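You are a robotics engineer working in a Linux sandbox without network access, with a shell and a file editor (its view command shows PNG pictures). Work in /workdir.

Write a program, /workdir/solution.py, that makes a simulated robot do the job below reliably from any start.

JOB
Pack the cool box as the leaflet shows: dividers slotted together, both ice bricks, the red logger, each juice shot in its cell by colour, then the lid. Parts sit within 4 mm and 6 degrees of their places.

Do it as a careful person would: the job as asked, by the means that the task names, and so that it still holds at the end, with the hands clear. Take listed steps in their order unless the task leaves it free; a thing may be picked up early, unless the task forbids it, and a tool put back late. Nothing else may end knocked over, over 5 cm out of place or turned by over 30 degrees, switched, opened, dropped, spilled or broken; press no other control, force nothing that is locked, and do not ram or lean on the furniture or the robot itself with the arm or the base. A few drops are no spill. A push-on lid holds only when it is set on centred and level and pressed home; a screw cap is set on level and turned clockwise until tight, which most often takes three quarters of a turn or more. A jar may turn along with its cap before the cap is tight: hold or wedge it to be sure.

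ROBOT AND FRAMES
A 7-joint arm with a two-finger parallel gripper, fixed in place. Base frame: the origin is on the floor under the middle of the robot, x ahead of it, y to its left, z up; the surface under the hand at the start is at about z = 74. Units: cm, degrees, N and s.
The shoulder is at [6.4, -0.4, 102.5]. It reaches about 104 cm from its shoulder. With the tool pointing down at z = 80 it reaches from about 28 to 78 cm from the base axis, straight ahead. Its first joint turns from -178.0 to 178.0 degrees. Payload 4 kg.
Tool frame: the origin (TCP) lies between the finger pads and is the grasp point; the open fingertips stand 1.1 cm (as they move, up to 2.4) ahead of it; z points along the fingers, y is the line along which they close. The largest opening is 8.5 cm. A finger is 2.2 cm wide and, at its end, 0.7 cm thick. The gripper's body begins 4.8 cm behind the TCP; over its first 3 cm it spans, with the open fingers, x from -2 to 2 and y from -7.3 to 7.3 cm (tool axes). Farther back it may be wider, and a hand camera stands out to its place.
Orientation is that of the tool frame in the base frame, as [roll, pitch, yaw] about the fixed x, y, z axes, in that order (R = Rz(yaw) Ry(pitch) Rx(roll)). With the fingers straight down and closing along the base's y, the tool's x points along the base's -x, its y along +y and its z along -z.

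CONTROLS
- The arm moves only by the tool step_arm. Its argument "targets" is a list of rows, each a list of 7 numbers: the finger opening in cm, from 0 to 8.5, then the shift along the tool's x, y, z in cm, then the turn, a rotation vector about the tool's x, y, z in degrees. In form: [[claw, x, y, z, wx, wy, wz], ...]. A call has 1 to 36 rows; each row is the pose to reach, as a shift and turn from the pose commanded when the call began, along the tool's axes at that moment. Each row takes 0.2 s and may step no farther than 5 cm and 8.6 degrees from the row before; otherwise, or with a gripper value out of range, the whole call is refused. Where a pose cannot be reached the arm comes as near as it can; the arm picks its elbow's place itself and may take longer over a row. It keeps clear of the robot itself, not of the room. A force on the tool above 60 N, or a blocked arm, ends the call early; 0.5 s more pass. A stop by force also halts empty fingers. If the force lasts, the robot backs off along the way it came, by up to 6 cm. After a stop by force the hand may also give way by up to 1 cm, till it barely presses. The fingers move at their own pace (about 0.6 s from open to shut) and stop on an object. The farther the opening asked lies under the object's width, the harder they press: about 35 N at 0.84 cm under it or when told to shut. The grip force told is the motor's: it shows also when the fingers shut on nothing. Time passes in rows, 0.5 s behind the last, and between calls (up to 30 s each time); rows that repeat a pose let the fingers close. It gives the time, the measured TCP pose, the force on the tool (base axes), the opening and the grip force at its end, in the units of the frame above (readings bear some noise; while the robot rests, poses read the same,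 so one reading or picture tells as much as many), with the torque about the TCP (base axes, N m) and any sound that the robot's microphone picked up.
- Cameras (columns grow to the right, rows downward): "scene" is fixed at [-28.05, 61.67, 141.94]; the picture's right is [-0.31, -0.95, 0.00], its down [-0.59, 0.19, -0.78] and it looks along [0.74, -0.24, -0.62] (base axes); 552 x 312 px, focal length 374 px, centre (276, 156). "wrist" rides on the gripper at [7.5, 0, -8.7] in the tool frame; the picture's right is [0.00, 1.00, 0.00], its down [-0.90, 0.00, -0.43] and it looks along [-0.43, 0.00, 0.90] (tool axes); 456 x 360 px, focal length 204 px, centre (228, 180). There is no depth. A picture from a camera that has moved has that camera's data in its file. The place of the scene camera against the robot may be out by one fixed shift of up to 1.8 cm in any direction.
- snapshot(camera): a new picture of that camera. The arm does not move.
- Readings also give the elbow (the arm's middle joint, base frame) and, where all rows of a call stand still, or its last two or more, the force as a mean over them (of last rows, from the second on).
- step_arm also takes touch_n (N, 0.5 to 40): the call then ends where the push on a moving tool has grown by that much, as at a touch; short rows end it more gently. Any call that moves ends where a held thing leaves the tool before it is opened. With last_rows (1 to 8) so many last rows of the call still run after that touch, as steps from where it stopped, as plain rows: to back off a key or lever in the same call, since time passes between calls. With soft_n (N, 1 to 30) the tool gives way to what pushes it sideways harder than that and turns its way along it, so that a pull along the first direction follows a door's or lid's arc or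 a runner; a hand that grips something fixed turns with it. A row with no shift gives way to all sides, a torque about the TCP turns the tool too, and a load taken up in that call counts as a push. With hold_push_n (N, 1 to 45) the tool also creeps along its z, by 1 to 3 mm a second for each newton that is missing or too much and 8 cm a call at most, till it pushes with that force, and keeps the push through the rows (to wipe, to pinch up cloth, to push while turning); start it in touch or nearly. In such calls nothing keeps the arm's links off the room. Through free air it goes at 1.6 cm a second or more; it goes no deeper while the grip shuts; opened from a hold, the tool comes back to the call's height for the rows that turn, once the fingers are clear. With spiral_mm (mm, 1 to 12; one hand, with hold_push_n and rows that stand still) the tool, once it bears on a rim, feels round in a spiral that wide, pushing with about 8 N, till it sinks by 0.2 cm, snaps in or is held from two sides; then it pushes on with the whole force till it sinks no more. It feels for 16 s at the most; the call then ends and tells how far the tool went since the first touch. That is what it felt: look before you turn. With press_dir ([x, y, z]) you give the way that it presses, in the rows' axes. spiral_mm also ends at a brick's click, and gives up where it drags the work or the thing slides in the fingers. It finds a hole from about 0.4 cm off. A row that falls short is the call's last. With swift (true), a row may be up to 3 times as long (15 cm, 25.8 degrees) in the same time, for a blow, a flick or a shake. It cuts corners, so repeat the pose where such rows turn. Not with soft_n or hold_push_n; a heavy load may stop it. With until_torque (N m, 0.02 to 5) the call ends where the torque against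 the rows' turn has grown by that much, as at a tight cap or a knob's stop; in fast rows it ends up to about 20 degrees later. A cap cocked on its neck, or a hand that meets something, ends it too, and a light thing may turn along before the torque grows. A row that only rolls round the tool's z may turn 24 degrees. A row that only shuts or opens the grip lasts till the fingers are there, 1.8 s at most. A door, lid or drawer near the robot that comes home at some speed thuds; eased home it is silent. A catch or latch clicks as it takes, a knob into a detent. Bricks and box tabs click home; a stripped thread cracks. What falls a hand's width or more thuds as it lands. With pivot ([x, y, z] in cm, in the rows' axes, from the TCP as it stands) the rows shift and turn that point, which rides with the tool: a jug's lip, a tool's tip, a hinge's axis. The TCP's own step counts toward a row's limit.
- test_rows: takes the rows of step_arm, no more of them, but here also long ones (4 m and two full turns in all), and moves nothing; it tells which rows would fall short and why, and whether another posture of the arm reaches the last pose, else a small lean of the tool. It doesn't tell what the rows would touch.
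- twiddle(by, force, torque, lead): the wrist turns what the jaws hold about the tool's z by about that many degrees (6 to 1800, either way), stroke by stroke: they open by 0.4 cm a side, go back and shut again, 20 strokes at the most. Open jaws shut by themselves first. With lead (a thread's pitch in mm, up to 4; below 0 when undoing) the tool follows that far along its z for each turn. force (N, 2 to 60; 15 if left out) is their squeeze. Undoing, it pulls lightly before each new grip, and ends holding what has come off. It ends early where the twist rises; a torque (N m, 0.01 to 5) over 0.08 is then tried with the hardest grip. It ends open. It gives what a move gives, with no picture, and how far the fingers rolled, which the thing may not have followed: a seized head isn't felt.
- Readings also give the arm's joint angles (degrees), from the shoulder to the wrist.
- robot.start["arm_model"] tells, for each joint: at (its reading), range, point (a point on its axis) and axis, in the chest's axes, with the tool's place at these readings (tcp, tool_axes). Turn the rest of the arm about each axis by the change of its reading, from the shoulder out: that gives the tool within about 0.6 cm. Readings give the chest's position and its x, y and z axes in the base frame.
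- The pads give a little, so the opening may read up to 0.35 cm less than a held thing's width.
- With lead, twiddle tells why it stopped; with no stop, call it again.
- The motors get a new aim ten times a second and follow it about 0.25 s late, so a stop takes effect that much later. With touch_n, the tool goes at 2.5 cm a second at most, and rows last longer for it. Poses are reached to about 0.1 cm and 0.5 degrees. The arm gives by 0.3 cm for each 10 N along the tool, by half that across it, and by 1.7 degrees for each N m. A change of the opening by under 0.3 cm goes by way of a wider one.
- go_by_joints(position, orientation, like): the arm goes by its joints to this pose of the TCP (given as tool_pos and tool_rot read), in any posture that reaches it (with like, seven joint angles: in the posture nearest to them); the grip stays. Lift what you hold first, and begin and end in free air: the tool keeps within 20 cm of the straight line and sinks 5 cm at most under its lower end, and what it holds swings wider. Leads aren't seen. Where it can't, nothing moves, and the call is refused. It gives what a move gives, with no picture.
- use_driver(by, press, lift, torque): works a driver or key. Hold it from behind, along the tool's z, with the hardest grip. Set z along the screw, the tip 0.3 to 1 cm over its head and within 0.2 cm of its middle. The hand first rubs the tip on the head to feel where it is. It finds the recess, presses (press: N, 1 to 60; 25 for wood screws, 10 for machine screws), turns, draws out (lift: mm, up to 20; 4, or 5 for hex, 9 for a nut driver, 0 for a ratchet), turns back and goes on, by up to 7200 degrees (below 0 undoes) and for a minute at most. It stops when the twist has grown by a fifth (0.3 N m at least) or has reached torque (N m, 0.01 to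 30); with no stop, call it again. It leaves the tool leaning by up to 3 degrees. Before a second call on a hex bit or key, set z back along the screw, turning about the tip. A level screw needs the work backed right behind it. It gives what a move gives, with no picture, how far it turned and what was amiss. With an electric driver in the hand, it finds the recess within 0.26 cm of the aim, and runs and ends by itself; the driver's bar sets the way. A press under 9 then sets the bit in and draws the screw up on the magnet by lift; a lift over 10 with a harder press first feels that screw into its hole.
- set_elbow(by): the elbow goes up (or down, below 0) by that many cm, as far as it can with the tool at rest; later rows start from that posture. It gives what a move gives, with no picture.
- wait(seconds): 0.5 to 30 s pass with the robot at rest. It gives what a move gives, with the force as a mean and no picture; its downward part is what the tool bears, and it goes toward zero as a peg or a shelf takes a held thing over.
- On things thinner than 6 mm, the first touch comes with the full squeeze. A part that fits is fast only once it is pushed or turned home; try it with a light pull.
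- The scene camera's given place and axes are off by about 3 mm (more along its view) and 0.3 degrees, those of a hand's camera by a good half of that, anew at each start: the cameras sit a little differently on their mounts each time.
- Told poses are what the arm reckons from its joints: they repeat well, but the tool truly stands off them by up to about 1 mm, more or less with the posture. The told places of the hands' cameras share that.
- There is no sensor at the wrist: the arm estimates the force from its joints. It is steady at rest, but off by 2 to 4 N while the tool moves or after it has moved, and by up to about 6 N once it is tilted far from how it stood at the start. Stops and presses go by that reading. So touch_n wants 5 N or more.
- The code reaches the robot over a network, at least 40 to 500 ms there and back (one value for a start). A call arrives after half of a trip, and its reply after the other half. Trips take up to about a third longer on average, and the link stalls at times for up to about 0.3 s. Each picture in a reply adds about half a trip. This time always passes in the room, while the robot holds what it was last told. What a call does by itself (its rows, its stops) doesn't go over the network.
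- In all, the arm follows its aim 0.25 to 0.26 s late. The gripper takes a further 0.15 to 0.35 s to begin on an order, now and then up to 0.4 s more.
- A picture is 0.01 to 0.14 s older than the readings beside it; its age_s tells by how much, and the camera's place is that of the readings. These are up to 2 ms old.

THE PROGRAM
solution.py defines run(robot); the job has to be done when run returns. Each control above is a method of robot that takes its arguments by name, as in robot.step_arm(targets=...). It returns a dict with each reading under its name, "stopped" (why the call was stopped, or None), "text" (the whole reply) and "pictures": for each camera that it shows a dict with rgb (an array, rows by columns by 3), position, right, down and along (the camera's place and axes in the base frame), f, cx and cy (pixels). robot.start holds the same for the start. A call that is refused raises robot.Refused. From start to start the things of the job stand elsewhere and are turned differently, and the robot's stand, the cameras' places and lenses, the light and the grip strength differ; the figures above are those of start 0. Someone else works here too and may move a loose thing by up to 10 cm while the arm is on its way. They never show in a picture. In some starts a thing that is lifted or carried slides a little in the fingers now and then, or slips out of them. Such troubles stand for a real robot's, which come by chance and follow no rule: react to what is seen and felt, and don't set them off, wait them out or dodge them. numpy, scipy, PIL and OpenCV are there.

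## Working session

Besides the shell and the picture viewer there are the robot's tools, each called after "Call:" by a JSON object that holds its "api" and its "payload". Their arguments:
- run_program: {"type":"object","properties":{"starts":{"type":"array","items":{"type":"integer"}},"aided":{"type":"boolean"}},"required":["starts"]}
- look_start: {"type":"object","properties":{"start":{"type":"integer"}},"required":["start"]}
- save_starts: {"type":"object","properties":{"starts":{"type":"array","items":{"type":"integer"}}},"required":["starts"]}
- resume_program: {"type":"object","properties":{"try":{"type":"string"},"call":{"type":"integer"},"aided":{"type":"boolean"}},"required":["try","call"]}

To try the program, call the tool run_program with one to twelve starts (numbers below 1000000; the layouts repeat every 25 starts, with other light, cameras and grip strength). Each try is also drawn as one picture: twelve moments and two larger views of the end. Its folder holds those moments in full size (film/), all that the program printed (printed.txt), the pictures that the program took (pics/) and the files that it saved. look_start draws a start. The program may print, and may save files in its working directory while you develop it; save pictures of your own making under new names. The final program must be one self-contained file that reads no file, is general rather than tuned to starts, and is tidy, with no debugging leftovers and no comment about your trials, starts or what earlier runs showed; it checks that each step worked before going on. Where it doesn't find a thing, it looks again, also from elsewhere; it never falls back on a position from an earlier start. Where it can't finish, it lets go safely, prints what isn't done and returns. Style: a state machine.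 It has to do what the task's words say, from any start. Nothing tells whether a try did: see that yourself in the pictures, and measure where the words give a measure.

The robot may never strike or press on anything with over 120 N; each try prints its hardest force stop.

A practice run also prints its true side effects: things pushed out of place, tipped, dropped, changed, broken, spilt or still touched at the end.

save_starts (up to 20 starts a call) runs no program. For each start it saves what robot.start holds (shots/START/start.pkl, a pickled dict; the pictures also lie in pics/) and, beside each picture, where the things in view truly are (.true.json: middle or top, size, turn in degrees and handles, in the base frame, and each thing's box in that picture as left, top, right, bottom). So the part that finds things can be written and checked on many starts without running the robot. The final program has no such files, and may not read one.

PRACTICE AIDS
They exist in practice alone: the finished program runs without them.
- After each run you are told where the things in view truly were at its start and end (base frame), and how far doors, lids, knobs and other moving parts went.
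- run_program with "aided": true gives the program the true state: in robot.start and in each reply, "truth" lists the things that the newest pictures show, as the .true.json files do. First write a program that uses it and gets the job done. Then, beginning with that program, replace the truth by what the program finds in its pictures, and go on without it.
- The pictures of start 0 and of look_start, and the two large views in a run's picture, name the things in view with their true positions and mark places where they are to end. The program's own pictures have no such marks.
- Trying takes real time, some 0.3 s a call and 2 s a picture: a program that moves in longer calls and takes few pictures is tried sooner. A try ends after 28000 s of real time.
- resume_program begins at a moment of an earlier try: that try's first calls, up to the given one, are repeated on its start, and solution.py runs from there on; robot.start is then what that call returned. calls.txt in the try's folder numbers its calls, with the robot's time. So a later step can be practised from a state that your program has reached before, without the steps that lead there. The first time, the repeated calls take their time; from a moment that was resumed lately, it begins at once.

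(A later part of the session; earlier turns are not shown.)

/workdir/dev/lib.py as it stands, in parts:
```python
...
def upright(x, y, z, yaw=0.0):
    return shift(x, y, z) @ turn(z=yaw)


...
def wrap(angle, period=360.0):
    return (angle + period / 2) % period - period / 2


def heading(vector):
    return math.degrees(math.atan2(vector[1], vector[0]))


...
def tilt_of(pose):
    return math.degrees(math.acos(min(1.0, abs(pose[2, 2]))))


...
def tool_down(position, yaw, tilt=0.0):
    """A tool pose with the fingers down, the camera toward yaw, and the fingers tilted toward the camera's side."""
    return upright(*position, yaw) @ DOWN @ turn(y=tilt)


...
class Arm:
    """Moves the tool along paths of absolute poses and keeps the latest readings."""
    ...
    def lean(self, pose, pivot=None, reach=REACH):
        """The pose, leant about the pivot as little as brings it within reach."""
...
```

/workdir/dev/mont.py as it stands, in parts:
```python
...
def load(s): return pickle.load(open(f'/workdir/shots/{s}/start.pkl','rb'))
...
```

View /workdir/view/a.png

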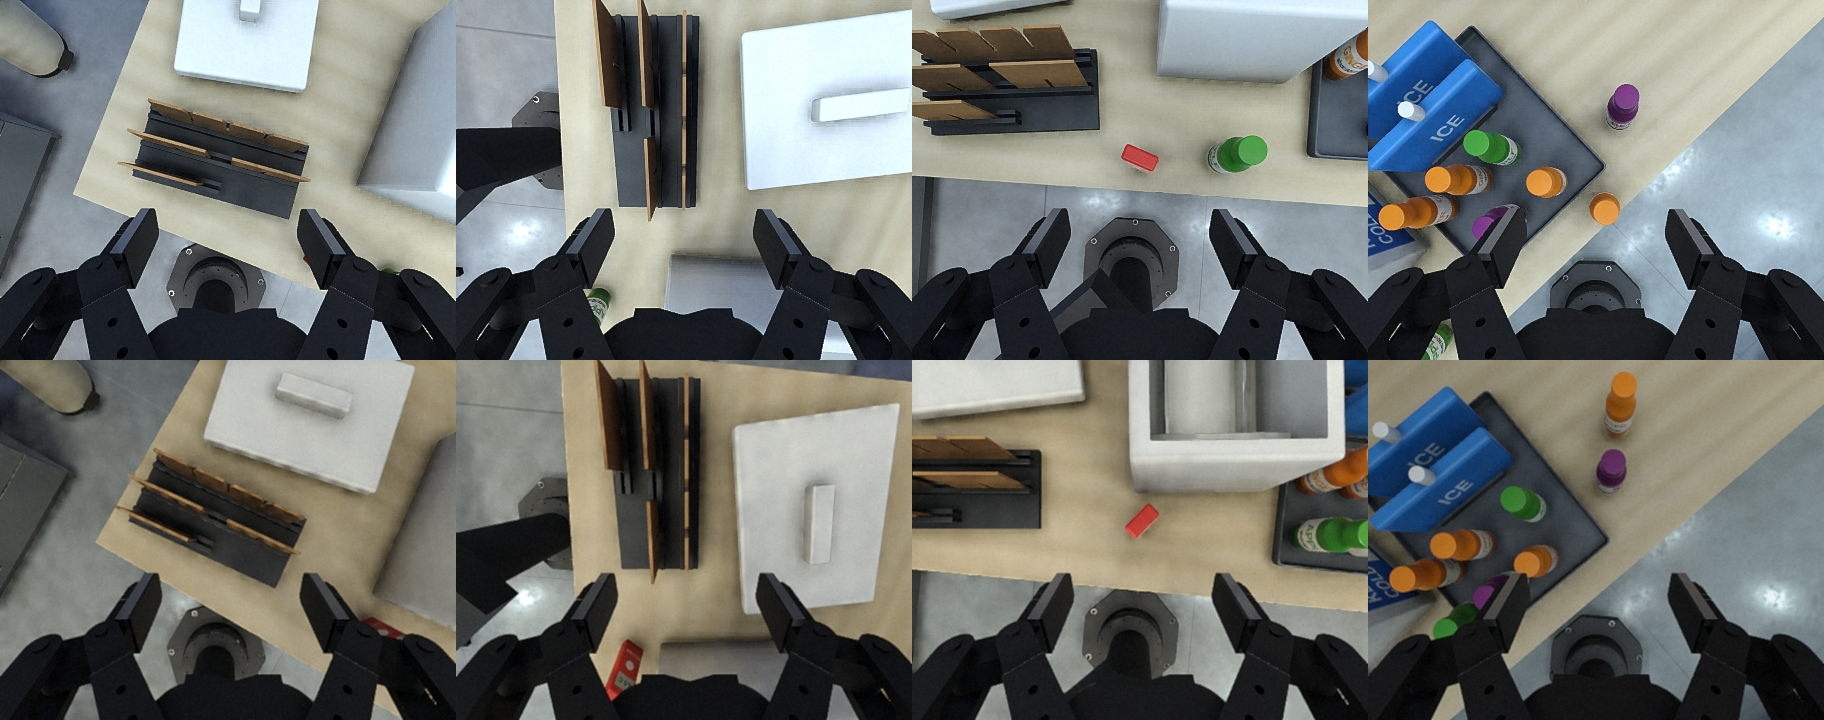

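```bash
cd /workdir && ls . src dev runs view | head -120 && cat src/a_geom.py && cat src/b_arm.py
```

```text
.:
dev
pics
runs
shots
solution.py
src
start0
view

dev:
ba.pkl
base.py
build.py
cal.pkl
cal1.py
cal2.py
cal3.py
col.py
d1.py
kin.py
lib.py
m1.py
m2.py
m3.py
m4.py
meas.py
mont.py
mt.py
p0.pkl
x1.py

runs:
002_start1
004_start0
005_start0
008_start1
008_start14
008_start21
009_start10
009_start11
009_start16
009_start18
009_start21
009_start24
009_start4
009_start7

src:
a_geom.py
b_arm.py

view:
a.png
b.png
m_scene.png
m_scene2.png
m_wrist.png
"""Packs the cool box as the leaflet shows. Units are cm, degrees and N; poses are 4 x 4 matrices."""
import itertools
import math

import cv2
import numpy as np
from scipy.spatial.transform import Rotation

# ------------------------------------------------------------------ geometry

UP = np.array([0.0, 0.0, 1.0])


def shift(x=0.0, y=0.0, z=0.0):
    pose = np.eye(4)
    pose[:3, 3] = x, y, z
    return pose


def turn(x=0.0, y=0.0, z=0.0):
    """The pose that turns by a rotation vector."""
    pose = np.eye(4)
    pose[:3, :3] = cv2.Rodrigues(np.radians([x, y, z], dtype=float))[0]
    return pose


def upright(x, y, z, yaw=0.0):
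    return shift(x, y, z) @ turn(z=yaw)


def inverse(pose):
    result = np.eye(4)
    result[:3, :3] = pose[:3, :3].T
    result[:3, 3] = -pose[:3, :3].T @ pose[:3, 3]
    return result


def apply(pose, points):
    return np.asarray(points, float) @ pose[:3, :3].T + pose[:3, 3]


def turn_about(point, vector):
    return shift(*point) @ turn(*vector) @ shift(*-np.asarray(point))


def rotation_vector(pose):
    return Rotation.from_matrix(pose[:3, :3]).as_rotvec(degrees=True)


def wrap(angle, period=360.0):
    return (angle + period / 2) % period - period / 2


def heading(vector):
    return math.degrees(math.atan2(vector[1], vector[0]))


def yaw_of(pose):
    return heading(pose[:2, 0])


def tilt_of(pose):
    return math.degrees(math.acos(min(1.0, abs(pose[2, 2]))))


def gap(a, b):
    """The distance and the angle between two poses."""
    return np.linalg.norm(a[:3, 3] - b[:3, 3]), np.linalg.norm(rotation_vector(inverse(a) @ b))


def unit(vectors):
    return vectors / (np.linalg.norm(vectors, axis=-1, keepdims=True) + 1e-12)


DOWN = turn(x=180.0)


def tool_down(position, yaw, tilt=0.0):
    """A tool pose with the fingers down, the camera toward yaw, and the fingers tilted toward the camera's side."""
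    return upright(*position, yaw) @ DOWN @ turn(y=tilt)


# ------------------------------------------------------------------ the arm

UPPER_ARM, FOREARM, WRIST_LENGTH = 42.08, 31.43, 30.95
REACH = 72.6
OPEN = 8.5


def tip_ahead(opening):
    """How far the fingertips stand ahead of the TCP."""
    return math.sqrt(5.715 ** 2 - (opening / 2 - 0.49) ** 2) - 3.25


def swing_and_yaw(pose):
    """Splits a tool's orientation into a level rotation vector after a turn about the vertical."""
    axis = np.cross(-UP, pose[:3, 2])
    swing = unit(axis) * math.degrees(math.atan2(np.linalg.norm(axis), -pose[2, 2]))
    return swing, yaw_of(turn(*-swing) @ pose)


class Arm:
    """Moves the tool along paths of absolute poses and keeps the latest readings."""

    def __init__(self, robot):
        self.robot = robot
        model = robot.start["arm_model"]
        chest = np.array(robot.start["chest position"])
        self.shoulder = chest + [*model["point"][0][:2], model["point"][1][2]]
        self.read(robot.start)
        self.aim = self.pose.copy()
        self.opening = min(OPEN, self.width)

    def read(self, reply):
        self.pose = shift(*reply["tool_pos"])
        self.pose[:3, :3] = Rotation.from_euler("xyz", reply["tool_rot"], degrees=True).as_matrix()
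        self.width = reply["grip_width"]
        self.force = np.array(reply["force"])
        self.joints = np.array(reply["joint angles"])
        self.stopped = reply["stopped"]
        self.reply = reply

    def wrist(self, pose):
        """The wrist's centre, seen from the shoulder."""
        return pose[:3, 3] - WRIST_LENGTH * pose[:3, 2] - self.shoulder

    def stretch(self, pose):
        return np.linalg.norm(self.wrist(pose))

    def roll(self, pose):
        """About where the last joint stands in this pose."""
        return wrap(swing_and_yaw(pose)[1] - heading(self.wrist(pose)))

    def posture(self, pose):
        """The joint angles that give this pose with the elbow up."""
        wrist = self.wrist(pose)
        elbow = math.acos(np.clip((wrist @ wrist - UPPER_ARM ** 2 - FOREARM ** 2) / (2 * UPPER_ARM * FOREARM), -1, 1))
        shoulder = (math.atan2(np.linalg.norm(wrist[:2]), wrist[2])
                    - math.atan2(FOREARM * math.sin(elbow), UPPER_ARM + FOREARM * math.cos(elbow)))
        forearm = turn(z=heading(wrist)) @ turn(y=math.degrees(shoulder + elbow))
        hand = (inverse(forearm) @ pose @ turn(z=180.0))[:3, :3]
        return np.array([heading(wrist), math.degrees(shoulder), 0.0, math.degrees(elbow), -heading(hand[:, 2]),
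                         math.degrees(math.acos(np.clip(hand[2, 2], -1, 1))), -heading([-hand[2, 0], hand[2, 1]])])

    def lean(self, pose, pivot=None, reach=REACH):
        """The pose, leant about the pivot as little as brings it within reach."""
        pivot = pose[:3, 3] if pivot is None else pivot
        for _ in range(8):
            wrist = self.wrist(pose)
            excess = np.linalg.norm(wrist) - reach
            if excess < 0.005:
                break
            axis = np.cross(unit(wrist), wrist + self.shoulder - pivot)
            axis[2] = 0.0
            pose = turn_about(pivot, unit(axis) * min(10.0, math.degrees(excess / np.linalg.norm(axis)))) @ pose
        return pose

    def line(self, start, end, step=4.0, angle=7.5):
        """Poses from start to end that ease in and out and keep the last joint from its stop."""
        (swing0, yaw0), (swing1, yaw1) = swing_and_yaw(start), swing_and_yaw(end)
        sweep = wrap(heading(self.wrist(end)) - heading(self.wrist(start))) + self.roll(end) - self.roll(start)
        if abs(wrap(yaw1 - yaw0)) < 30.0:
            sweep = wrap(yaw1 - yaw0)
        spin = math.hypot(sweep, np.linalg.norm(swing1 - swing0))
        count = max(1, math.ceil(max(gap(start, end)[0] / step, spin / angle)))
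        speeds = np.r_[0.5, np.ones(count - 1), 0.5]
        poses = []
        for part in np.cumsum(speeds) / speeds.sum():
            position = start[:3, 3] + part * (end[:3, 3] - start[:3, 3])
            swing = swing0 + part * (swing1 - swing0)
            poses.append(shift(*position) @ turn(*swing) @ turn(z=yaw0 + part * sweep) @ DOWN)
        return poses

    def follow(self, poses, opening=None, **options):
        """Sends the poses as rows. Returns whether the arm went all the way."""
        self.opening = float(np.clip(self.opening if opening is None else opening, 0.0, OPEN))
        queue, last = [], self.aim
        for pose in poses:
            distance, angle = gap(last, pose)
            count = math.ceil(max(distance / 4.8, angle / 8.3, 1.0))
            step = inverse(last) @ pose
            queue += [last @ shift(*step[:3, 3] * k / count) @ turn(*rotation_vector(step) * k / count)
                      for k in range(1, count + 1)]
            last = pose
        while queue:
            rows, origin = [], inverse(self.aim)
            while queue and len(rows) < 36 and gap(self.aim, queue[0])[1] < 150.0:
                last = queue.pop(0)
                step = origin @ last
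                rows.append([self.opening, *map(float, step[:3, 3]), *map(float, rotation_vector(step))])
            self.read(self.robot.step_arm(targets=rows, **options))
            distance, angle = gap(last, self.pose)
            if self.stopped or distance > 1.0 or angle > 3.0:
                self.aim = self.pose.copy()
                return False
            self.aim = last
        return True

    def move(self, pose, opening=None, step=4.0, **options):
        return self.follow([self.lean(p) for p in self.line(self.aim, pose, step)], opening, **options)

    def cramped(self):
        return self.joints[1] < -10.0 or abs(self.joints[2]) > 55.0 or abs(self.joints[4]) > 80.0 or self.joints[5] < 5.0

    def unwind(self, pose):
        """Goes to a pose in free air by the joints, ending with the elbow up."""
        angles = Rotation.from_matrix(pose[:3, :3]).as_euler("xyz", degrees=True)
        try:
            self.read(self.robot.go_by_joints(position=pose[:3, 3].tolist(), orientation=angles.tolist(),
                                              like=self.posture(pose).tolist()))
        except self.robot.Refused:
            return False
        arrived = not self.stopped and gap(pose, self.pose)[0] < 0.5
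        self.aim = pose.copy() if arrived else self.pose.copy()
        return arrived

    def grip(self, opening):
        return self.follow([self.aim], opening)

    def rest(self):
        self.read(self.robot.wait(seconds=0.5))
```

```bash
cd /workdir && cat dev/build.py dev/meas.py dev/x1.py dev/mt.py
```

```text
import sys,glob
src=''.join(open(f).read() for f in sorted(glob.glob('/workdir/src/*.py')))
open('/workdir/dev/lib.py','w').write(src)
extra=''.join('\n\n'+open('/workdir/dev/'+f).read() for f in sys.argv[1:])
open('/workdir/solution.py','w').write(src+extra)
import numpy as np, cv2, pickle
from scipy.spatial.transform import Rotation as Rot
from scipy.optimize import least_squares
from scipy.ndimage import map_coordinates
np.set_printoptions(precision=3,suppress=True,linewidth=150)
class V:
    def __init__(s,f):
        c=f if isinstance(f,dict) else list(pickle.load(open(f,'rb'))['pictures'].values())[-1]; s.name=f if isinstance(f,str) else 'xxxxxxxx'
        s.rgb=c['rgb']; s.C0=np.array(c['position']); s.A0=Rot.from_matrix(np.array([c['right'],c['down'],c['along']])).as_matrix(); s.f=c['f']; s.c=np.array([c['cx']-.5,c['cy']-.5])
        s.g=cv2.GaussianBlur(s.rgb.astype(np.float32).mean(2),(0,0),0.6); s.cal(np.zeros(6))
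    def cal(s,e):
        s.C=s.C0+s.A0.T@e[:3]; s.A=Rot.from_rotvec(e[3:],degrees=True).as_matrix()@s.A0
    def pr(s,P):
        q=(np.asarray(P,float)-s.C)@s.A.T; return q[...,:2]/q[...,2:]*s.f+s.c
    def ray(s,u,v):
        d=s.A.T@np.array([(u-s.c[0])/s.f,(v-s.c[1])/s.f,1]); return s.C,d/np.linalg.norm(d)
def tri(rs):
    A=sum(np.eye(3)-np.outer(d,d) for o,d in rs); b=sum((np.eye(3)-np.outer(d,d))@o for o,d in rs); return np.linalg.solve(A,b)
def frame(x,y,z,yaw):
    R=Rot.from_euler('z',yaw,degrees=True).as_matrix(); t=np.array([x,y,z]); return lambda P:np.asarray(P,float)@R.T+t
def rect(x0,x1,y0,y1,z):
    c=[(x0,y0,z),(x1,y0,z),(x1,y1,z),(x0,y1,z)]; return [(c[i],c[(i+1)%4]) for i in range(4)]
def cub(x0,x1,y0,y1,z0,z1):
    return rect(x0,x1,y0,y1,z0)+rect(x0,x1,y0,y1,z1)+[((x,y,z0),(x,y,z1)) for x in (x0,x1) for y in (y0,y1)]
def circ(x,y,z,r,n=24):
    p=[(x+r*np.cos(a),y+r*np.sin(a),z) for a in np.linspace(0,2*np.pi,n+1)]; return list(zip(p[:-1],p[1:]))
def crop(v,centre,half,sc,segs=(),gain=True):
    u=v.pr(centre); x0,y0=np.round(u-half).astype(int)
    M=np.array([[sc,0,(-x0+.5)*sc-.5],[0,sc,(-y0+.5)*sc-.5]],float); n=int(2*half*sc)
    im=cv2.warpAffine(v.rgb[:,:,::-1],M,(n,n),flags=cv2.INTER_CUBIC)
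    if gain:
        lo,hi=np.percentile(im,[0.5,99.5]); im=np.clip((im.astype(float)-lo)/(hi-lo)*255,0,255).astype(np.uint8)
    im=im.copy()
    for a,b in segs:
        p=v.pr(np.array([a,b]))@M[:,:2].T+M[:,2]; cv2.line(im,tuple((p[0]*16).astype(int)),tuple((p[1]*16).astype(int)),(0,0,255),1,cv2.LINE_AA,4)
    cv2.putText(im,f'{v.name[-7:-4]} {x0},{y0}',(3,12),0,.45,(0,255,255),1)
    return im
def grid(ims,cols,out):
    ims=list(ims)
    while len(ims)%cols: ims.append(ims[0]*0)
    cv2.imwrite(out,np.vstack([np.hstack(ims[i:i+cols]) for i in range(0,len(ims),cols)]))
def efit(model,p,views,rng=(4,2,1.5,1.5),prior=None,n=25):
    p=np.array(p,float); t=np.linspace(.08,.92,n)[None,:,None]
    def pts(p):
        S,e=model(p); S=np.array(S); P=(S[:,:1]*(1-t)+S[:,1:]*t).reshape(-1,3); T=np.repeat(S[:,1]-S[:,0],n,0)
        for v in views: v.cal(e)
        return P,T
    for r in rng:
        P,T=pts(p); M=[]
        for v in views:
            u=v.pr(P); d=v.pr(P+T*1e-3)-u; d/=np.linalg.norm(d,axis=1)[:,None]; nn=np.c_[-d[:,1],d[:,0]]
            s=np.arange(-r-1,r+1.01,.25); q=u[:,None,None]+nn[:,None,None]*s[None,:,None,None]+d[:,None,None]*np.arange(-2,3)[None,None,:,None]
            I=map_coordinates(v.g,[q[...,1],q[...,0]],order=3,cval=0).mean(2); G=np.abs(I[:,6:]-I[:,:-6]); k=G.argmax(1)
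            ok=(k>0)&(k<G.shape[1]-1)&(I.min(1)>45)&(G.max(1)>6); k=np.clip(k,1,G.shape[1]-2); i=np.arange(len(k))
            a,b,c=G[i,k-1],G[i,k],G[i,k+1]; off=s[k+3]+.25*(a-c)/(2*(a-2*b+c)-1e-9)
            M.append((ok,nn,u+nn*off[:,None]))
        def res(p,each=False):
            P,T=pts(p); R=[((v.pr(P)-m)*nn).sum(1)[ok] for v,(ok,nn,m) in zip(views,M)]
            if each: return R
            return np.concatenate(R+([prior(p)] if prior else []))
        p=least_squares(res,p,loss='cauchy',f_scale=.4).x
    if 0: print('res',[f'{len(r)}:{np.median(np.abs(r)):.2f}' for r in res(p,True)])
    return p
import pickle,time
np.set_printoptions(precision=2,suppress=True)
def run(robot):
    a=Arm(robot); T={}
    for t in robot.start['truth']: T.setdefault(t['name'],[]).append(t)
    recs=[]; log=open('log.txt','w')
    def err(goal):
        d=inverse(goal)@a.pose; return np.r_[d[:3,3],rotation_vector(d)]
    def look(name,c,yaw,tilt=25.5,test=False):
        g=tool_down([0,0,0],yaw,tilt); g=shift(*(np.array(c)-g[:3,:3]@[7.5,0,-8.63]))@g; g=a.lean(g)
        u=a.unwind(g) if a.cramped() else None
        if not u: a.move(g)
        e=err(g); j=a.joints
        if 0:
            a.rest(); e1=err(g); a.follow([a.aim@inverse(a.pose)@g]); e2=err(g); a.follow([a.aim@inverse(a.pose)@g]); print('  rest',e1,'\n  c1',e2,'\n  c2',err(g))
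        r=robot.snapshot(camera='wrist'); p=r['pictures']['wrist']
        print(name,u,e,j,a.posture(g),a.reply['t'],file=log)
        recs.append(dict(name=name,pic=p,pose=a.pose,aim=a.aim,width=a.width,truth=r['truth']))
    def pol(az,r,z): return [a.shoulder[0]+r*math.cos(math.radians(az)),r*math.sin(math.radians(az)),z]
    b=T['white cool box'][0]; bc=np.array(b['centre']); az=heading(bc-a.shoulder)
    for k,d in enumerate((0,-40,35)): look(f'survey{k}',pol(az+d,52,124),az+d)
    l=T['white foam lid'][0]; c=np.array(l['centre']); z=heading(c-a.shoulder); r=np.linalg.norm((c-a.shoulder)[:2])
    look('lid',pol(z,r-5,100),z)
    l=T['long card divider'][0]; c=np.array(l['centre']); z=heading(c-a.shoulder); r=np.linalg.norm((c-a.shoulder)[:2])
    look('rack',pol(z,r-6,102),z,test=True)
    y=z+wrap(l['yaw']-z,180); look('rack2',[c[0],c[1],100],y,10)
    l=T['red temperature logger'][0]; c=np.array(l['centre']); z=heading(c-a.shoulder); r=np.linalg.norm((c-a.shoulder)[:2])
    look('logger',pol(z,r-2,101),z)
    y=az+wrap(b['yaw']-az,180); u=np.array([math.cos(math.radians(y)),math.sin(math.radians(y)),0])
    look('box0',bc*[1,1,0]+[0,0,104]-2*u,y,test=True)
    look('box1',bc*[1,1,0]+[0,0,106],y+90,20)
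    look('box2',bc*[1,1,0]+[0,0,106],y-90,20)
    look('box3',bc*[1,1,0]+[0,0,104]-8*u,y,25)
    look('box4',bc*[1,1,0]+[0,0,104]+4*u,y,10)
    l=T['blue ice brick'][0]; c=np.array(l['centre']); z=heading(c-a.shoulder); r=np.linalg.norm((c-a.shoulder)[:2])
    look('brick',pol(z,r,103),z)
    look('shots',pol(z-5,r-14,104),z-5)
    look('shots2',pol(z-17,r-10,104),z-17)
    for w in (0.3,1.7,2.7,4.5):
        a.grip(w); look(f'w{w}',pol(az,75,104),az)
    log.close()
    pickle.dump(dict(start=robot.start,recs=recs),open('data.pkl','wb'))
import sys,cv2,numpy as np,pickle
# usage: mt.py out scale cols files...
out=sys.argv[1]; sc=float(sys.argv[2]); cols=int(sys.argv[3]); ims=[]
for f in sys.argv[4:]:
    if f.endswith('.pkl'):
        d=pickle.load(open(f,'rb')); d=d.get('pictures',d); im=(list(d.values())[0] if 'rgb' not in d else d)['rgb'][:,:,::-1].copy()
    else: im=cv2.imread(f)
    im=cv2.resize(im,None,fx=sc,fy=sc,interpolation=cv2.INTER_CUBIC if sc>1 else cv2.INTER_AREA)
    cv2.putText(im,f.split('/')[-1][:-4],(5,15),0,0.5,(0,255,255),1); ims.append(im)
H=max(i.shape[0] for i in ims);W=max(i.shape[1] for i in ims)
ims=[cv2.copyMakeBorder(i,0,H-i.shape[0],0,W-i.shape[1],0) for i in ims]
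while len(ims)%cols: ims.append(ims[0]*0)
cv2.imwrite(out,np.vstack([np.hstack(ims[i:i+cols]) for i in range(0,len(ims),cols)]))
```

```bash
cd /workdir && cat dev/cal1.py dev/cal2.py; cat shots/0/pics/000_scene.true.json | head -c 3000
```

```text
from meas import *
D=[pickle.load(open(f'/workdir/shots/{s}/start.pkl','rb')) for s in range(65)]
Cs=[];As=[]
for d in D:
    m=d['arm_model']; R=np.array(m['tool_axes']).T; c=d['pictures']['wrist']
    Cs.append(R.T@(c['position']-np.array(d['tool_pos']))); As.append(np.array([c['right'],c['down'],c['along']])@R)
print(np.mean(Cs,0),np.std(Cs,0)); np.set_printoptions(precision=5); print(np.mean(As,0),np.std(As,0).max()); np.set_printoptions(precision=3)
C0=np.mean(Cs,0); A0=Rot.from_matrix(np.mean(As,0)).as_matrix(); f=204.1; cc=np.array([227.5,179.5])
# silhouette segments in the 4x picture, dark side on the right when walking a->b ; x-plane guess
S=[((614,135),(626,200),None),((622,240),(538,425),-1.1),((562,121),(606,121),1.1),((408,303),(495,182),0.7),((490,480),(565,650),1.95),
   ((10,465),(100,398),1.35),((205,408),(290,385),1.35),((738,556),(830,559),3.3),((610,657),(700,597),3.0),((362,690),(328,565),1.95),((850,565),(900,582),3.3)]
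def bp(uv,x):
    u=(np.array(uv)+.5)/4-.5+[0,180]; d=A0.T@np.r_[(u-cc)/f,1]
    k=(-4.25-C0[1])/d[1] if x is None else (x-C0[0])/d[0]
    return np.r_[u,k]
P0=np.array([[bp(a,x),bp(b,x)] for a,b,x in S]); P0[1]=[bp(S[1][0],None),bp(S[1][1],None)]
def to3(P): return (np.concatenate([(P[...,:2]-cc)/f,np.ones(P.shape[:-1]+(1,))],-1)*P[...,2:])@A0+C0
t=np.linspace(0,1,7)[None,:,None]
def pts(P):
    X=to3(P); X=np.concatenate([X,(X*[1,-1,1])[:,::-1]]); return (X[:,:1]*(1-t)+X[:,1:]*t).reshape(-1,3),np.repeat(X[:,1]-X[:,0],7,0)
def pr(X,e):
    q=((X-C0)@A0.T-e[:3])@Rot.from_rotvec(e[3:],degrees=True).as_matrix().T; return q[:,:2]/q[:,2:]*f+cc
G=[cv2.GaussianBlur(d['pictures']['wrist']['rgb'].astype(np.float32).max(2),(0,0),.6) for d in D]
def measure(g,P,e,r):
    X,T=pts(P); u=pr(X,e); d=pr(X+T*1e-3,e)-u; d/=np.linalg.norm(d,axis=1)[:,None]; nn=np.c_[d[:,1],-d[:,0]]
    s=np.arange(-r-1,r+1.01,.25); q=u[:,None,None]+nn[:,None,None]*s[None,:,None,None]+d[:,None,None]*np.arange(-2,3)[None,None,:,None]
    I=map_coordinates(g,[q[...,1],q[...,0]],order=1,mode='nearest').mean(2); Gd=(I[:,6:]-I[:,:-6]); W=Gd*(np.minimum.accumulate(I[:,:-6],1)<60)/(1+np.maximum(0,np.maximum.accumulate(I[:,:-6],1)-70)/10); k=W.argmax(1)
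    ok=(k>0)&(k<Gd.shape[1]-1)&(W.max(1)>12); k=np.clip(k,1,Gd.shape[1]-2); i=np.arange(len(k))
    a,b,c=Gd[i,k-1],Gd[i,k],Gd[i,k+1]; off=s[k+3]+np.clip(.25*(a-c)/(2*(a-2*b+c)-1e-9),-.5,.5)
    return ok,nn,u+nn*off[:,None]

def gn(res,p,scale,nprior,it=4):
    p=p.copy()
    for _ in range(it):
        r=res(p); J=np.array([(res(p+1e-4*np.eye(len(p))[i])-r)/1e-4 for i in range(len(p))]).T
        w=1/(1+(r/scale)**2); w[len(r)-nprior:]=1
        p-=np.linalg.solve(J.T@(J*w[:,None]),J.T@(r*w))
    return p
E=np.zeros((65,6)); P=P0.copy(); w=1/np.array([.1,.1,.1,.15,.15,.15])*.3
for it,r in enumerate((14,14,8,4,3,2,2,2,2)):
    M=[measure(g,P,e,r) for g,e in zip(G,E)]
    for rep in range(3):
        X,_=pts(P)
        for j,(ok,nn,m) in enumerate(M):
            E[j]=gn(lambda e:np.r_[((pr(X,e)-m)*nn).sum(1)[ok],e*w*max(1,r/2)],E[j],max(.3,r/4),6)
        E-=E.mean(0)
        def res(p):
            Q=p.reshape(P.shape); X,_=pts(Q); dq=(Q-P0)*[.2,.2,3 if it>2 else 100]; dq[:3,:,2]*=30
            return np.concatenate([((pr(X,e)-m)*nn).sum(1)[ok] for e,(ok,nn,m) in zip(E,M)]+[dq.ravel()])
        P=gn(res,P.ravel(),max(.3,r/4),P.size,1).reshape(P.shape)
    X,_=pts(P); R=np.array([np.where(ok,((pr(X,e)-m)*nn).sum(1),np.nan) for e,(ok,nn,m) in zip(E,M)])
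    print(r,np.nanmedian(np.abs(R)),E.std(0))
print(np.nanmedian(np.abs(R).reshape(65,22,7),axis=(0,2)),np.isfinite(R).reshape(65,22,7).mean((0,2)))
print(np.nanmedian(np.abs(R),1))
print(to3(P).reshape(-1,6)); print(E[:3]); print(np.corrcoef(E.T))
pickle.dump((to3(P),E,C0,A0),open('cal.pkl','wb'))
ims=[]
for j in (0,1):
    im=cv2.resize((255*(D[j]['pictures']['wrist']['rgb'][180:,:,::-1]/255)**.6).astype(np.uint8),None,fx=3,fy=3,interpolation=cv2.INTER_CUBIC)
    for u in pr(X,E[j]): cv2.circle(im,tuple(((u-[0,180]+.5)*3).astype(int)),2,(0,0,255),-1)
    ims.append(im)
grid(ims,1,'/workdir/view/a.png')
from meas import *
import glob,re
_,E,C0,A0=pickle.load(open('cal.pkl','rb'))
out={}
for f in sorted(glob.glob('../runs/00[89]*/data.pkl')):
    if '008_start21' in f: continue
    s=int(re.search(r'start(\d+)',f)[1]); d=pickle.load(open(f,'rb'))
    b=[t for t in d['start']['truth'] if 'cool box' in t['name']][0]
    vs=[V(r['pic']) for r in d['recs'] if r['name'][:3] in('box','sur')]
    def model(p):
        F=frame(p[0],p[1],85.4,p[2]); return [F(s) for s in rect(-p[3],p[3],-p[4],p[4],0)],p[5:11]
    p=efit(model,[*b['centre'][:2],b['yaw'],10.1,7,*E[s]],vs,rng=(4,3,2,1.5),prior=lambda p:p[5:11]*1.0)
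    q=np.array([efit(lambda q:model(np.r_[q,p[3:]]),p[:3],[v],rng=(2,1.5))-p[:3] for v in vs])
    print(s,p[:3]-[*b['centre'][:2],b['yaw']],p[3:5],q.std(0),'\n   ',p[5:],'\n   ',E[s]); out[s]=p
pickle.dump(out,open('ba.pkl','wb'))
{"time_s": 0.0, "things": [{"name": "white cool box", "centre": [47.2, 42.0, 79.7], "size": [23.4, 17.2, 11.4], "yaw": -114.0, "tilt": 0, "foot_top_z": [74.0, 85.4], "box": [210, 113, 308, 190]}, {"name": "white foam lid", "centre": [40.3, 75.5, 76.1], "size": [23.4, 17.2, 4.3], "yaw": -53.0, "tilt": 0, "foot_top_z": [74.0, 78.3], "box": [70, 166, 196, 258]}, {"name": "long card divider", "centre": [24.7, 59.9, 77.9], "size": [17.4, 0.3, 6.2], "yaw": -38.0, "tilt": 0, "foot_top_z": [74.8, 81.0], "box": [186, 197, 230, 273]}, {"name": "short card divider", "centre": [18.0, 60.7, 77.9], "size": [8.5, 0.3, 6.2], "yaw": -38.0, "tilt": 0, "foot_top_z": [74.8, 81.0], "box": [199, 234, 224, 283]}, {"name": "short card divider", "centre": [27.0, 53.6, 77.9], "size": [8.5, 0.3, 6.2], "yaw": -38.0, "tilt": 0, "foot_top_z": [74.8, 81.0], "box": [227, 197, 246, 240]}, {"name": "short card divider", "centre": [15.8, 57.8, 77.9], "size": [8.5, 0.3, 6.2], "yaw": -38.0, "tilt": 0, "foot_top_z": [74.8, 81.0], "box": [216, 239, 239, 290]}, {"name": "red temperature logger", "centre": [27.8, 47.4, 78.9], "size": [3.4, 1.6, 8.2], "yaw": 32.0, "tilt": 0, "foot_top_z": [74.8, 83.0], "box": [255, 190, 270, 224]}, {"name": "blue ice brick", "centre": [70.7, 28.0, 78.8], "size": [16.8, 2.0, 8.8], "yaw": -45.0, "tilt": 0, "foot_top_z": [74.4, 83.2], "box": [269, 84, 297, 117]}, {"name": "blue ice brick", "centre": [75.0, 32.2, 78.8], "size": [16.8, 2.0, 8.8], "yaw": -45.0, "tilt": 0, "foot_top_z": [74.4, 83.2], "box": [252, 80, 281, 116]}, {"name": "orange juice shot",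 "centre": [63.5, 24.7, 78.6], "size": [3.8, 3.8, 8.5], "yaw": -45.0, "tilt": 0, "foot_top_z": [74.4, 82.9], "box": [296, 98, 307, 118]}, {"name": "green juice shot", "centre": [54.4, 23.6, 78.6], "size": [3.8, 3.8, 8.5], "yaw": -8.0, "tilt": 0, "foot_top_z": [74.4, 82.9], "box": [308, 113, 322, 142]}, {"name": "green juice shot", "centre": [67.5, 20.8, 78.6], "size": [3.8, 3.8, 8.5], "yaw": 29.0, "tilt": 0, "foot_top_z": [74.4, 82.9], "box": [303, 91, 314, 118]}, {"name": "orange juice shot", "centre": [66.3, 11.7, 78.6], "size": [3.8, 3.8, 8.5], "yaw": 66.0, "tilt": 0, "foot_top_z": [74.4, 82.9], "box": [331, 88, 341, 115]}, {"name": "purple juice shot", "centre": [58.4, 19.7, 78.6], "size": [3.8, 3.8, 8.5], "yaw": 103.0, "tilt": 0, "foot_top_z": [74.4, 82.9], "box": [317, 104, 329, 133]}, {"name": "orange juice shot", "centre": [62.4, 15.7, 78.6], "size": [3.8, 3.8, 8.5], "yaw": 140.0, "tilt": 0, "foot_top_z": [74.4, 82.9], "box": [324, 96, 335, 124]}, {"name": "orange juice shot", "centre": [59.5, 28.7, 78.6], "size": [3.8, 3.8, 8.5], "yaw": 177.0, "tilt": 0, "foot_top_z": [74.4, 82.9], "box": [287, 107, 299, 118]}]}
```

```bash
cd /workdir && ls start0/pics && python3 - <<'E'
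import pickle,numpy as np
np.set_printoptions(precision=2,suppress=True,linewidth=150)
P,E,C0,A0=pickle.load(open('dev/cal.pkl','rb')); print(P.reshape(-1,6)); print(C0,A0); print(E.std(0))
d=pickle.load(open('runs/009_start4/data.pkl','rb'))
import cv2
ims=[]
for r in d['recs']:
    im=r['pic']['rgb'][:,:,::-1].copy(); cv2.putText(im,r['name'],(5,15),0,.5,(0,255,255),1); ims.append(im)
ims=ims[:16]
cv2.imwrite('view/a.png',np.vstack([np.hstack(ims[i:i+4]) for i in range(0,16,4)]))
print(d['recs'][0]['pic'].keys())
E
```

```text
000_scene.json
000_scene.png
000_wrist.json
000_wrist.png
[[ 0.75 -4.2   1.05 -0.39 -4.2   1.05]
 [-0.86 -4.17  0.64 -0.86 -4.16 -2.34]
 [ 1.1  -4.86  0.88  1.09 -4.25  0.88]
 [ 0.98 -5.38 -2.13  0.86 -5.43  0.01]
 [ 2.26 -2.8  -5.01  2.49 -1.84 -6.14]
 [ 1.8  -6.72 -4.58  1.47 -6.99 -3.76]
 [ 1.72 -5.75 -4.03  1.64 -5.26 -3.77]
 [ 2.32 -1.08 -5.5   2.28 -0.51 -5.5 ]
 [ 2.28 -1.81 -6.04  2.22 -1.41 -5.7 ]
 [ 2.43 -3.03 -6.33  2.25 -3.69 -5.6 ]
 [ 2.19 -0.34 -5.52  2.2  -0.02 -5.6 ]]
[ 7.51 -0.   -8.63] [[-0.    1.   -0.  ]
 [-0.9  -0.   -0.43]
 [-0.43  0.    0.9 ]]
[0.08 0.07 0.16 0.21 0.16 0.12]
dict_keys(['position', 'right', 'down', 'along', 'f', 'cx', 'cy', 'age_s', 'rgb'])
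```

View /workdir/view/a.png

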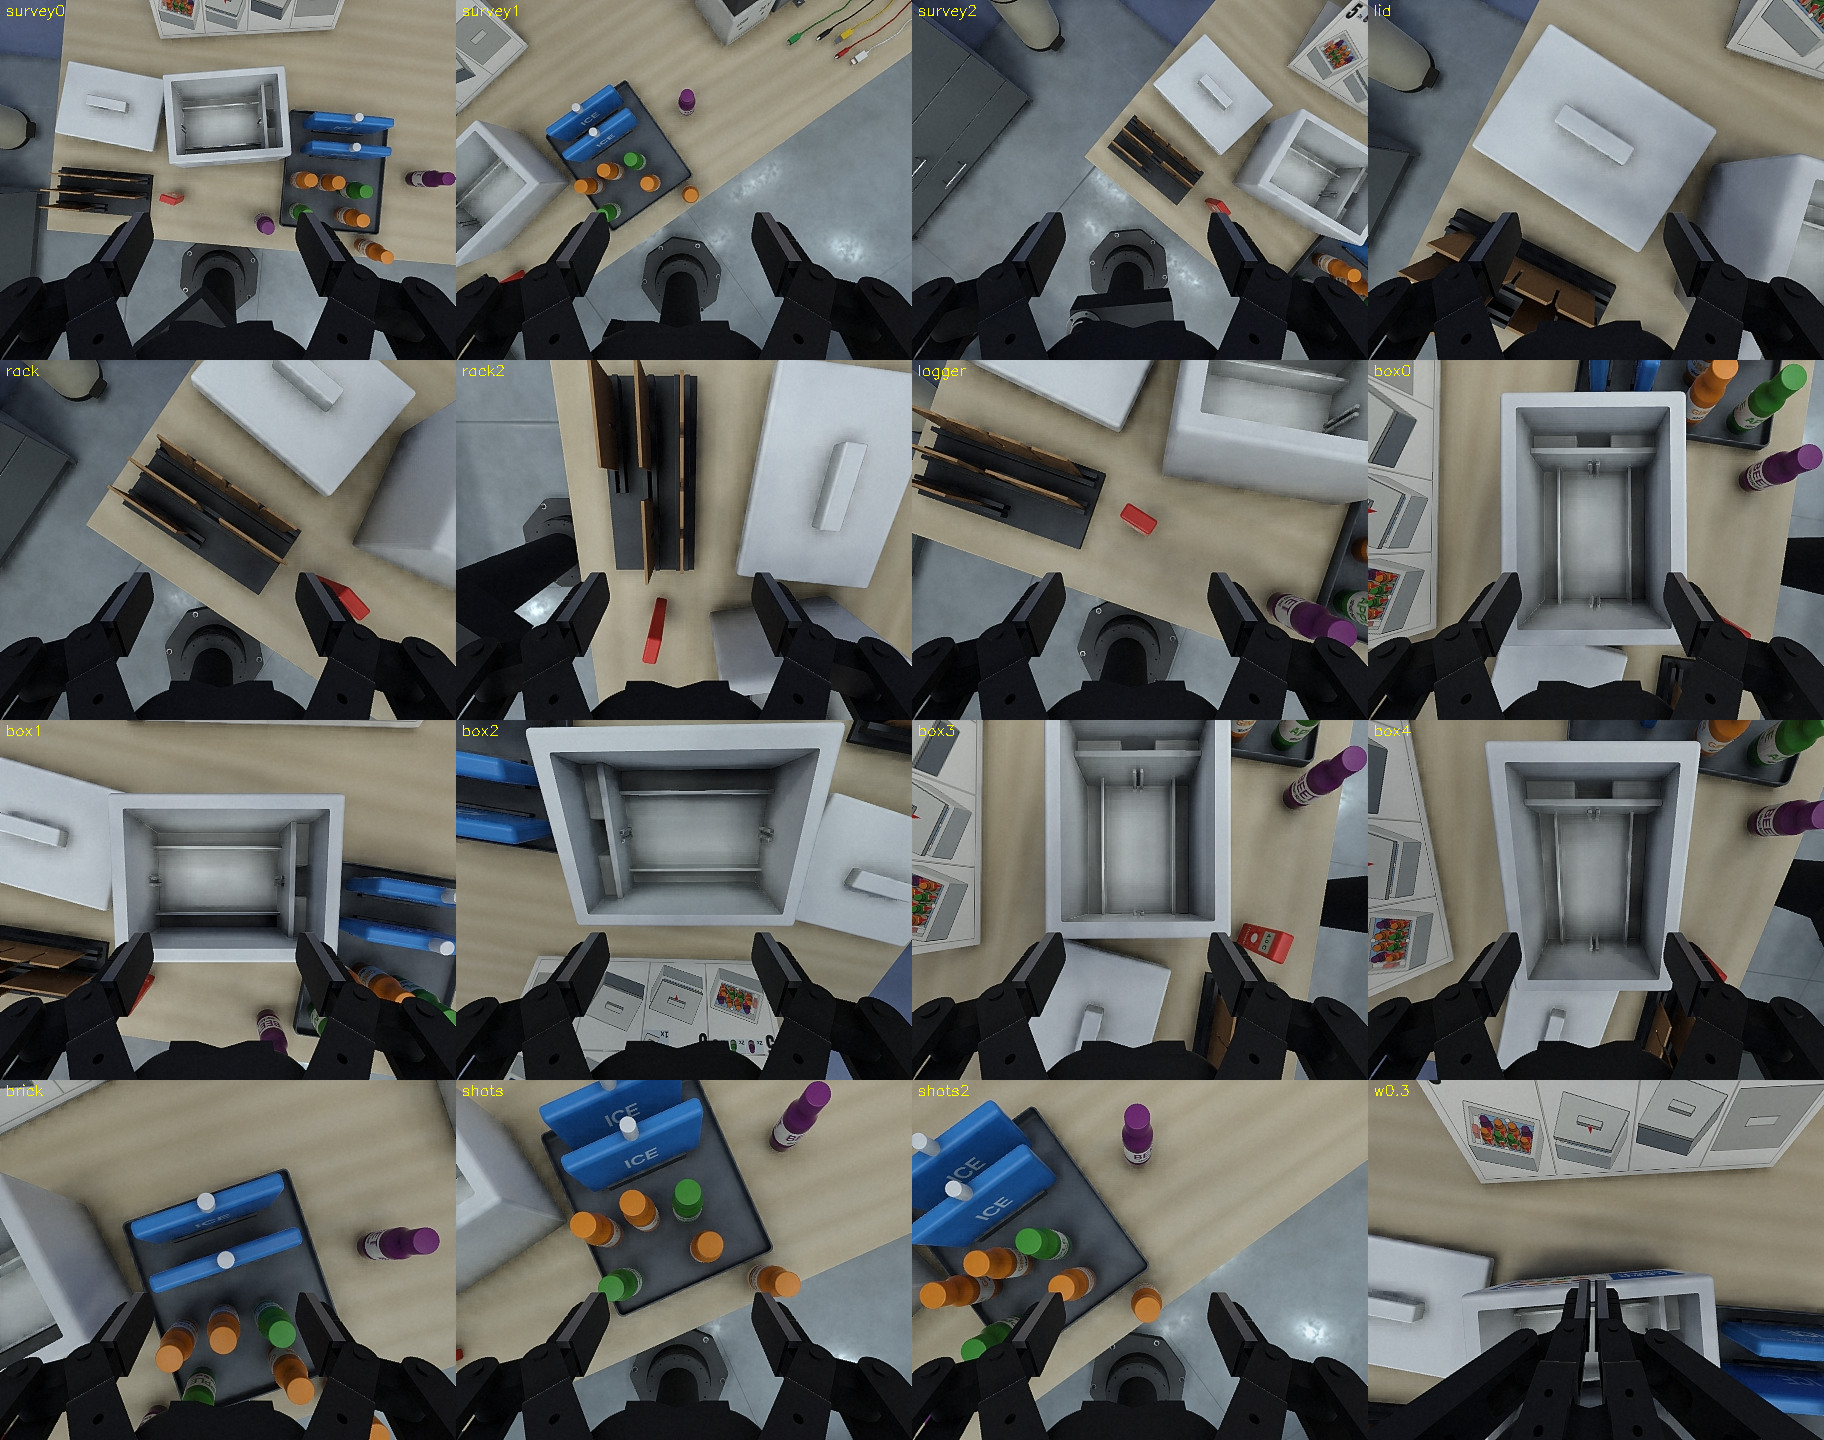

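View /workdir/start0/pics/000_scene.png

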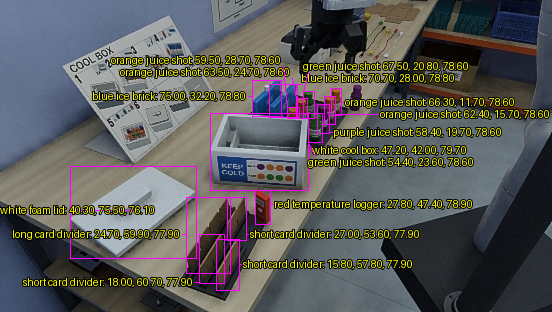

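```bash
cd /workdir && python3 dev/build.py >/dev/null && cat > dev/r1.py <<'E'
from lib import *
import pickle
class R: pass
for s in range(25):
    r=R(); r.start=pickle.load(open(f'/workdir/shots/{s}/start.pkl','rb')); a=Arm(r); T={}
    for t in r.start['truth']: T.setdefault(t['name'],[]).append(t)
    b=T['white cool box'][0]; B=upright(*b['centre'][:2],74,b['yaw'])
    def need(x,y,z,F=B):
        p=F@tool_down([x,y,z],0); return tilt_of(a.lean(p,p[:3,3]+[0,0,-2.4],72.9))
    az=heading(B[:3,3]-a.shoulder)
    def pk(n): return ' '.join(f"{need(0,0,t['foot_top_z'][1]+1,upright(*t['centre'][:2],0)):2.0f}/{wrap(t['yaw']-heading(np.array(t['centre'])-a.shoulder),180):3.0f}" for t in T.get(n,[]))
    print(f"{s:2d} r{np.linalg.norm((B[:3,3]-a.shoulder)[:2]):5.1f} y{wrap(b['yaw']-az):5.0f} long{need(1.3,0,14):3.0f} short",[round(min(need(1.3+k*4.35,y,11) for y in(-2.5,2.5))) for k in(-1,0,1)],'brick',[round(need(1.3,y,12.5)) for y in(-5.9,5.9)],'log',round(need(-9,0,12)),'shot',round(max(need(x,y,20.5) for x in(-5.2,7.8) for y in (-2.3,2.3))),'lid',round(need(0,0,16)),'| lid',pk('white foam lid'),'br',pk('blue ice brick'),'lg',pk('red temperature logger'),'L',pk('long card divider'))
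E
cd dev && python3 r1.py
```

```text
Traceback (most recent call last):
  File "/workdir/dev/r1.py", line 6, in <module>
    for t in r.start['truth']: T.setdefault(t['name'],[]).append(t)
             ~~~~~~~^^^^^^^^^
KeyError: 'truth'
```

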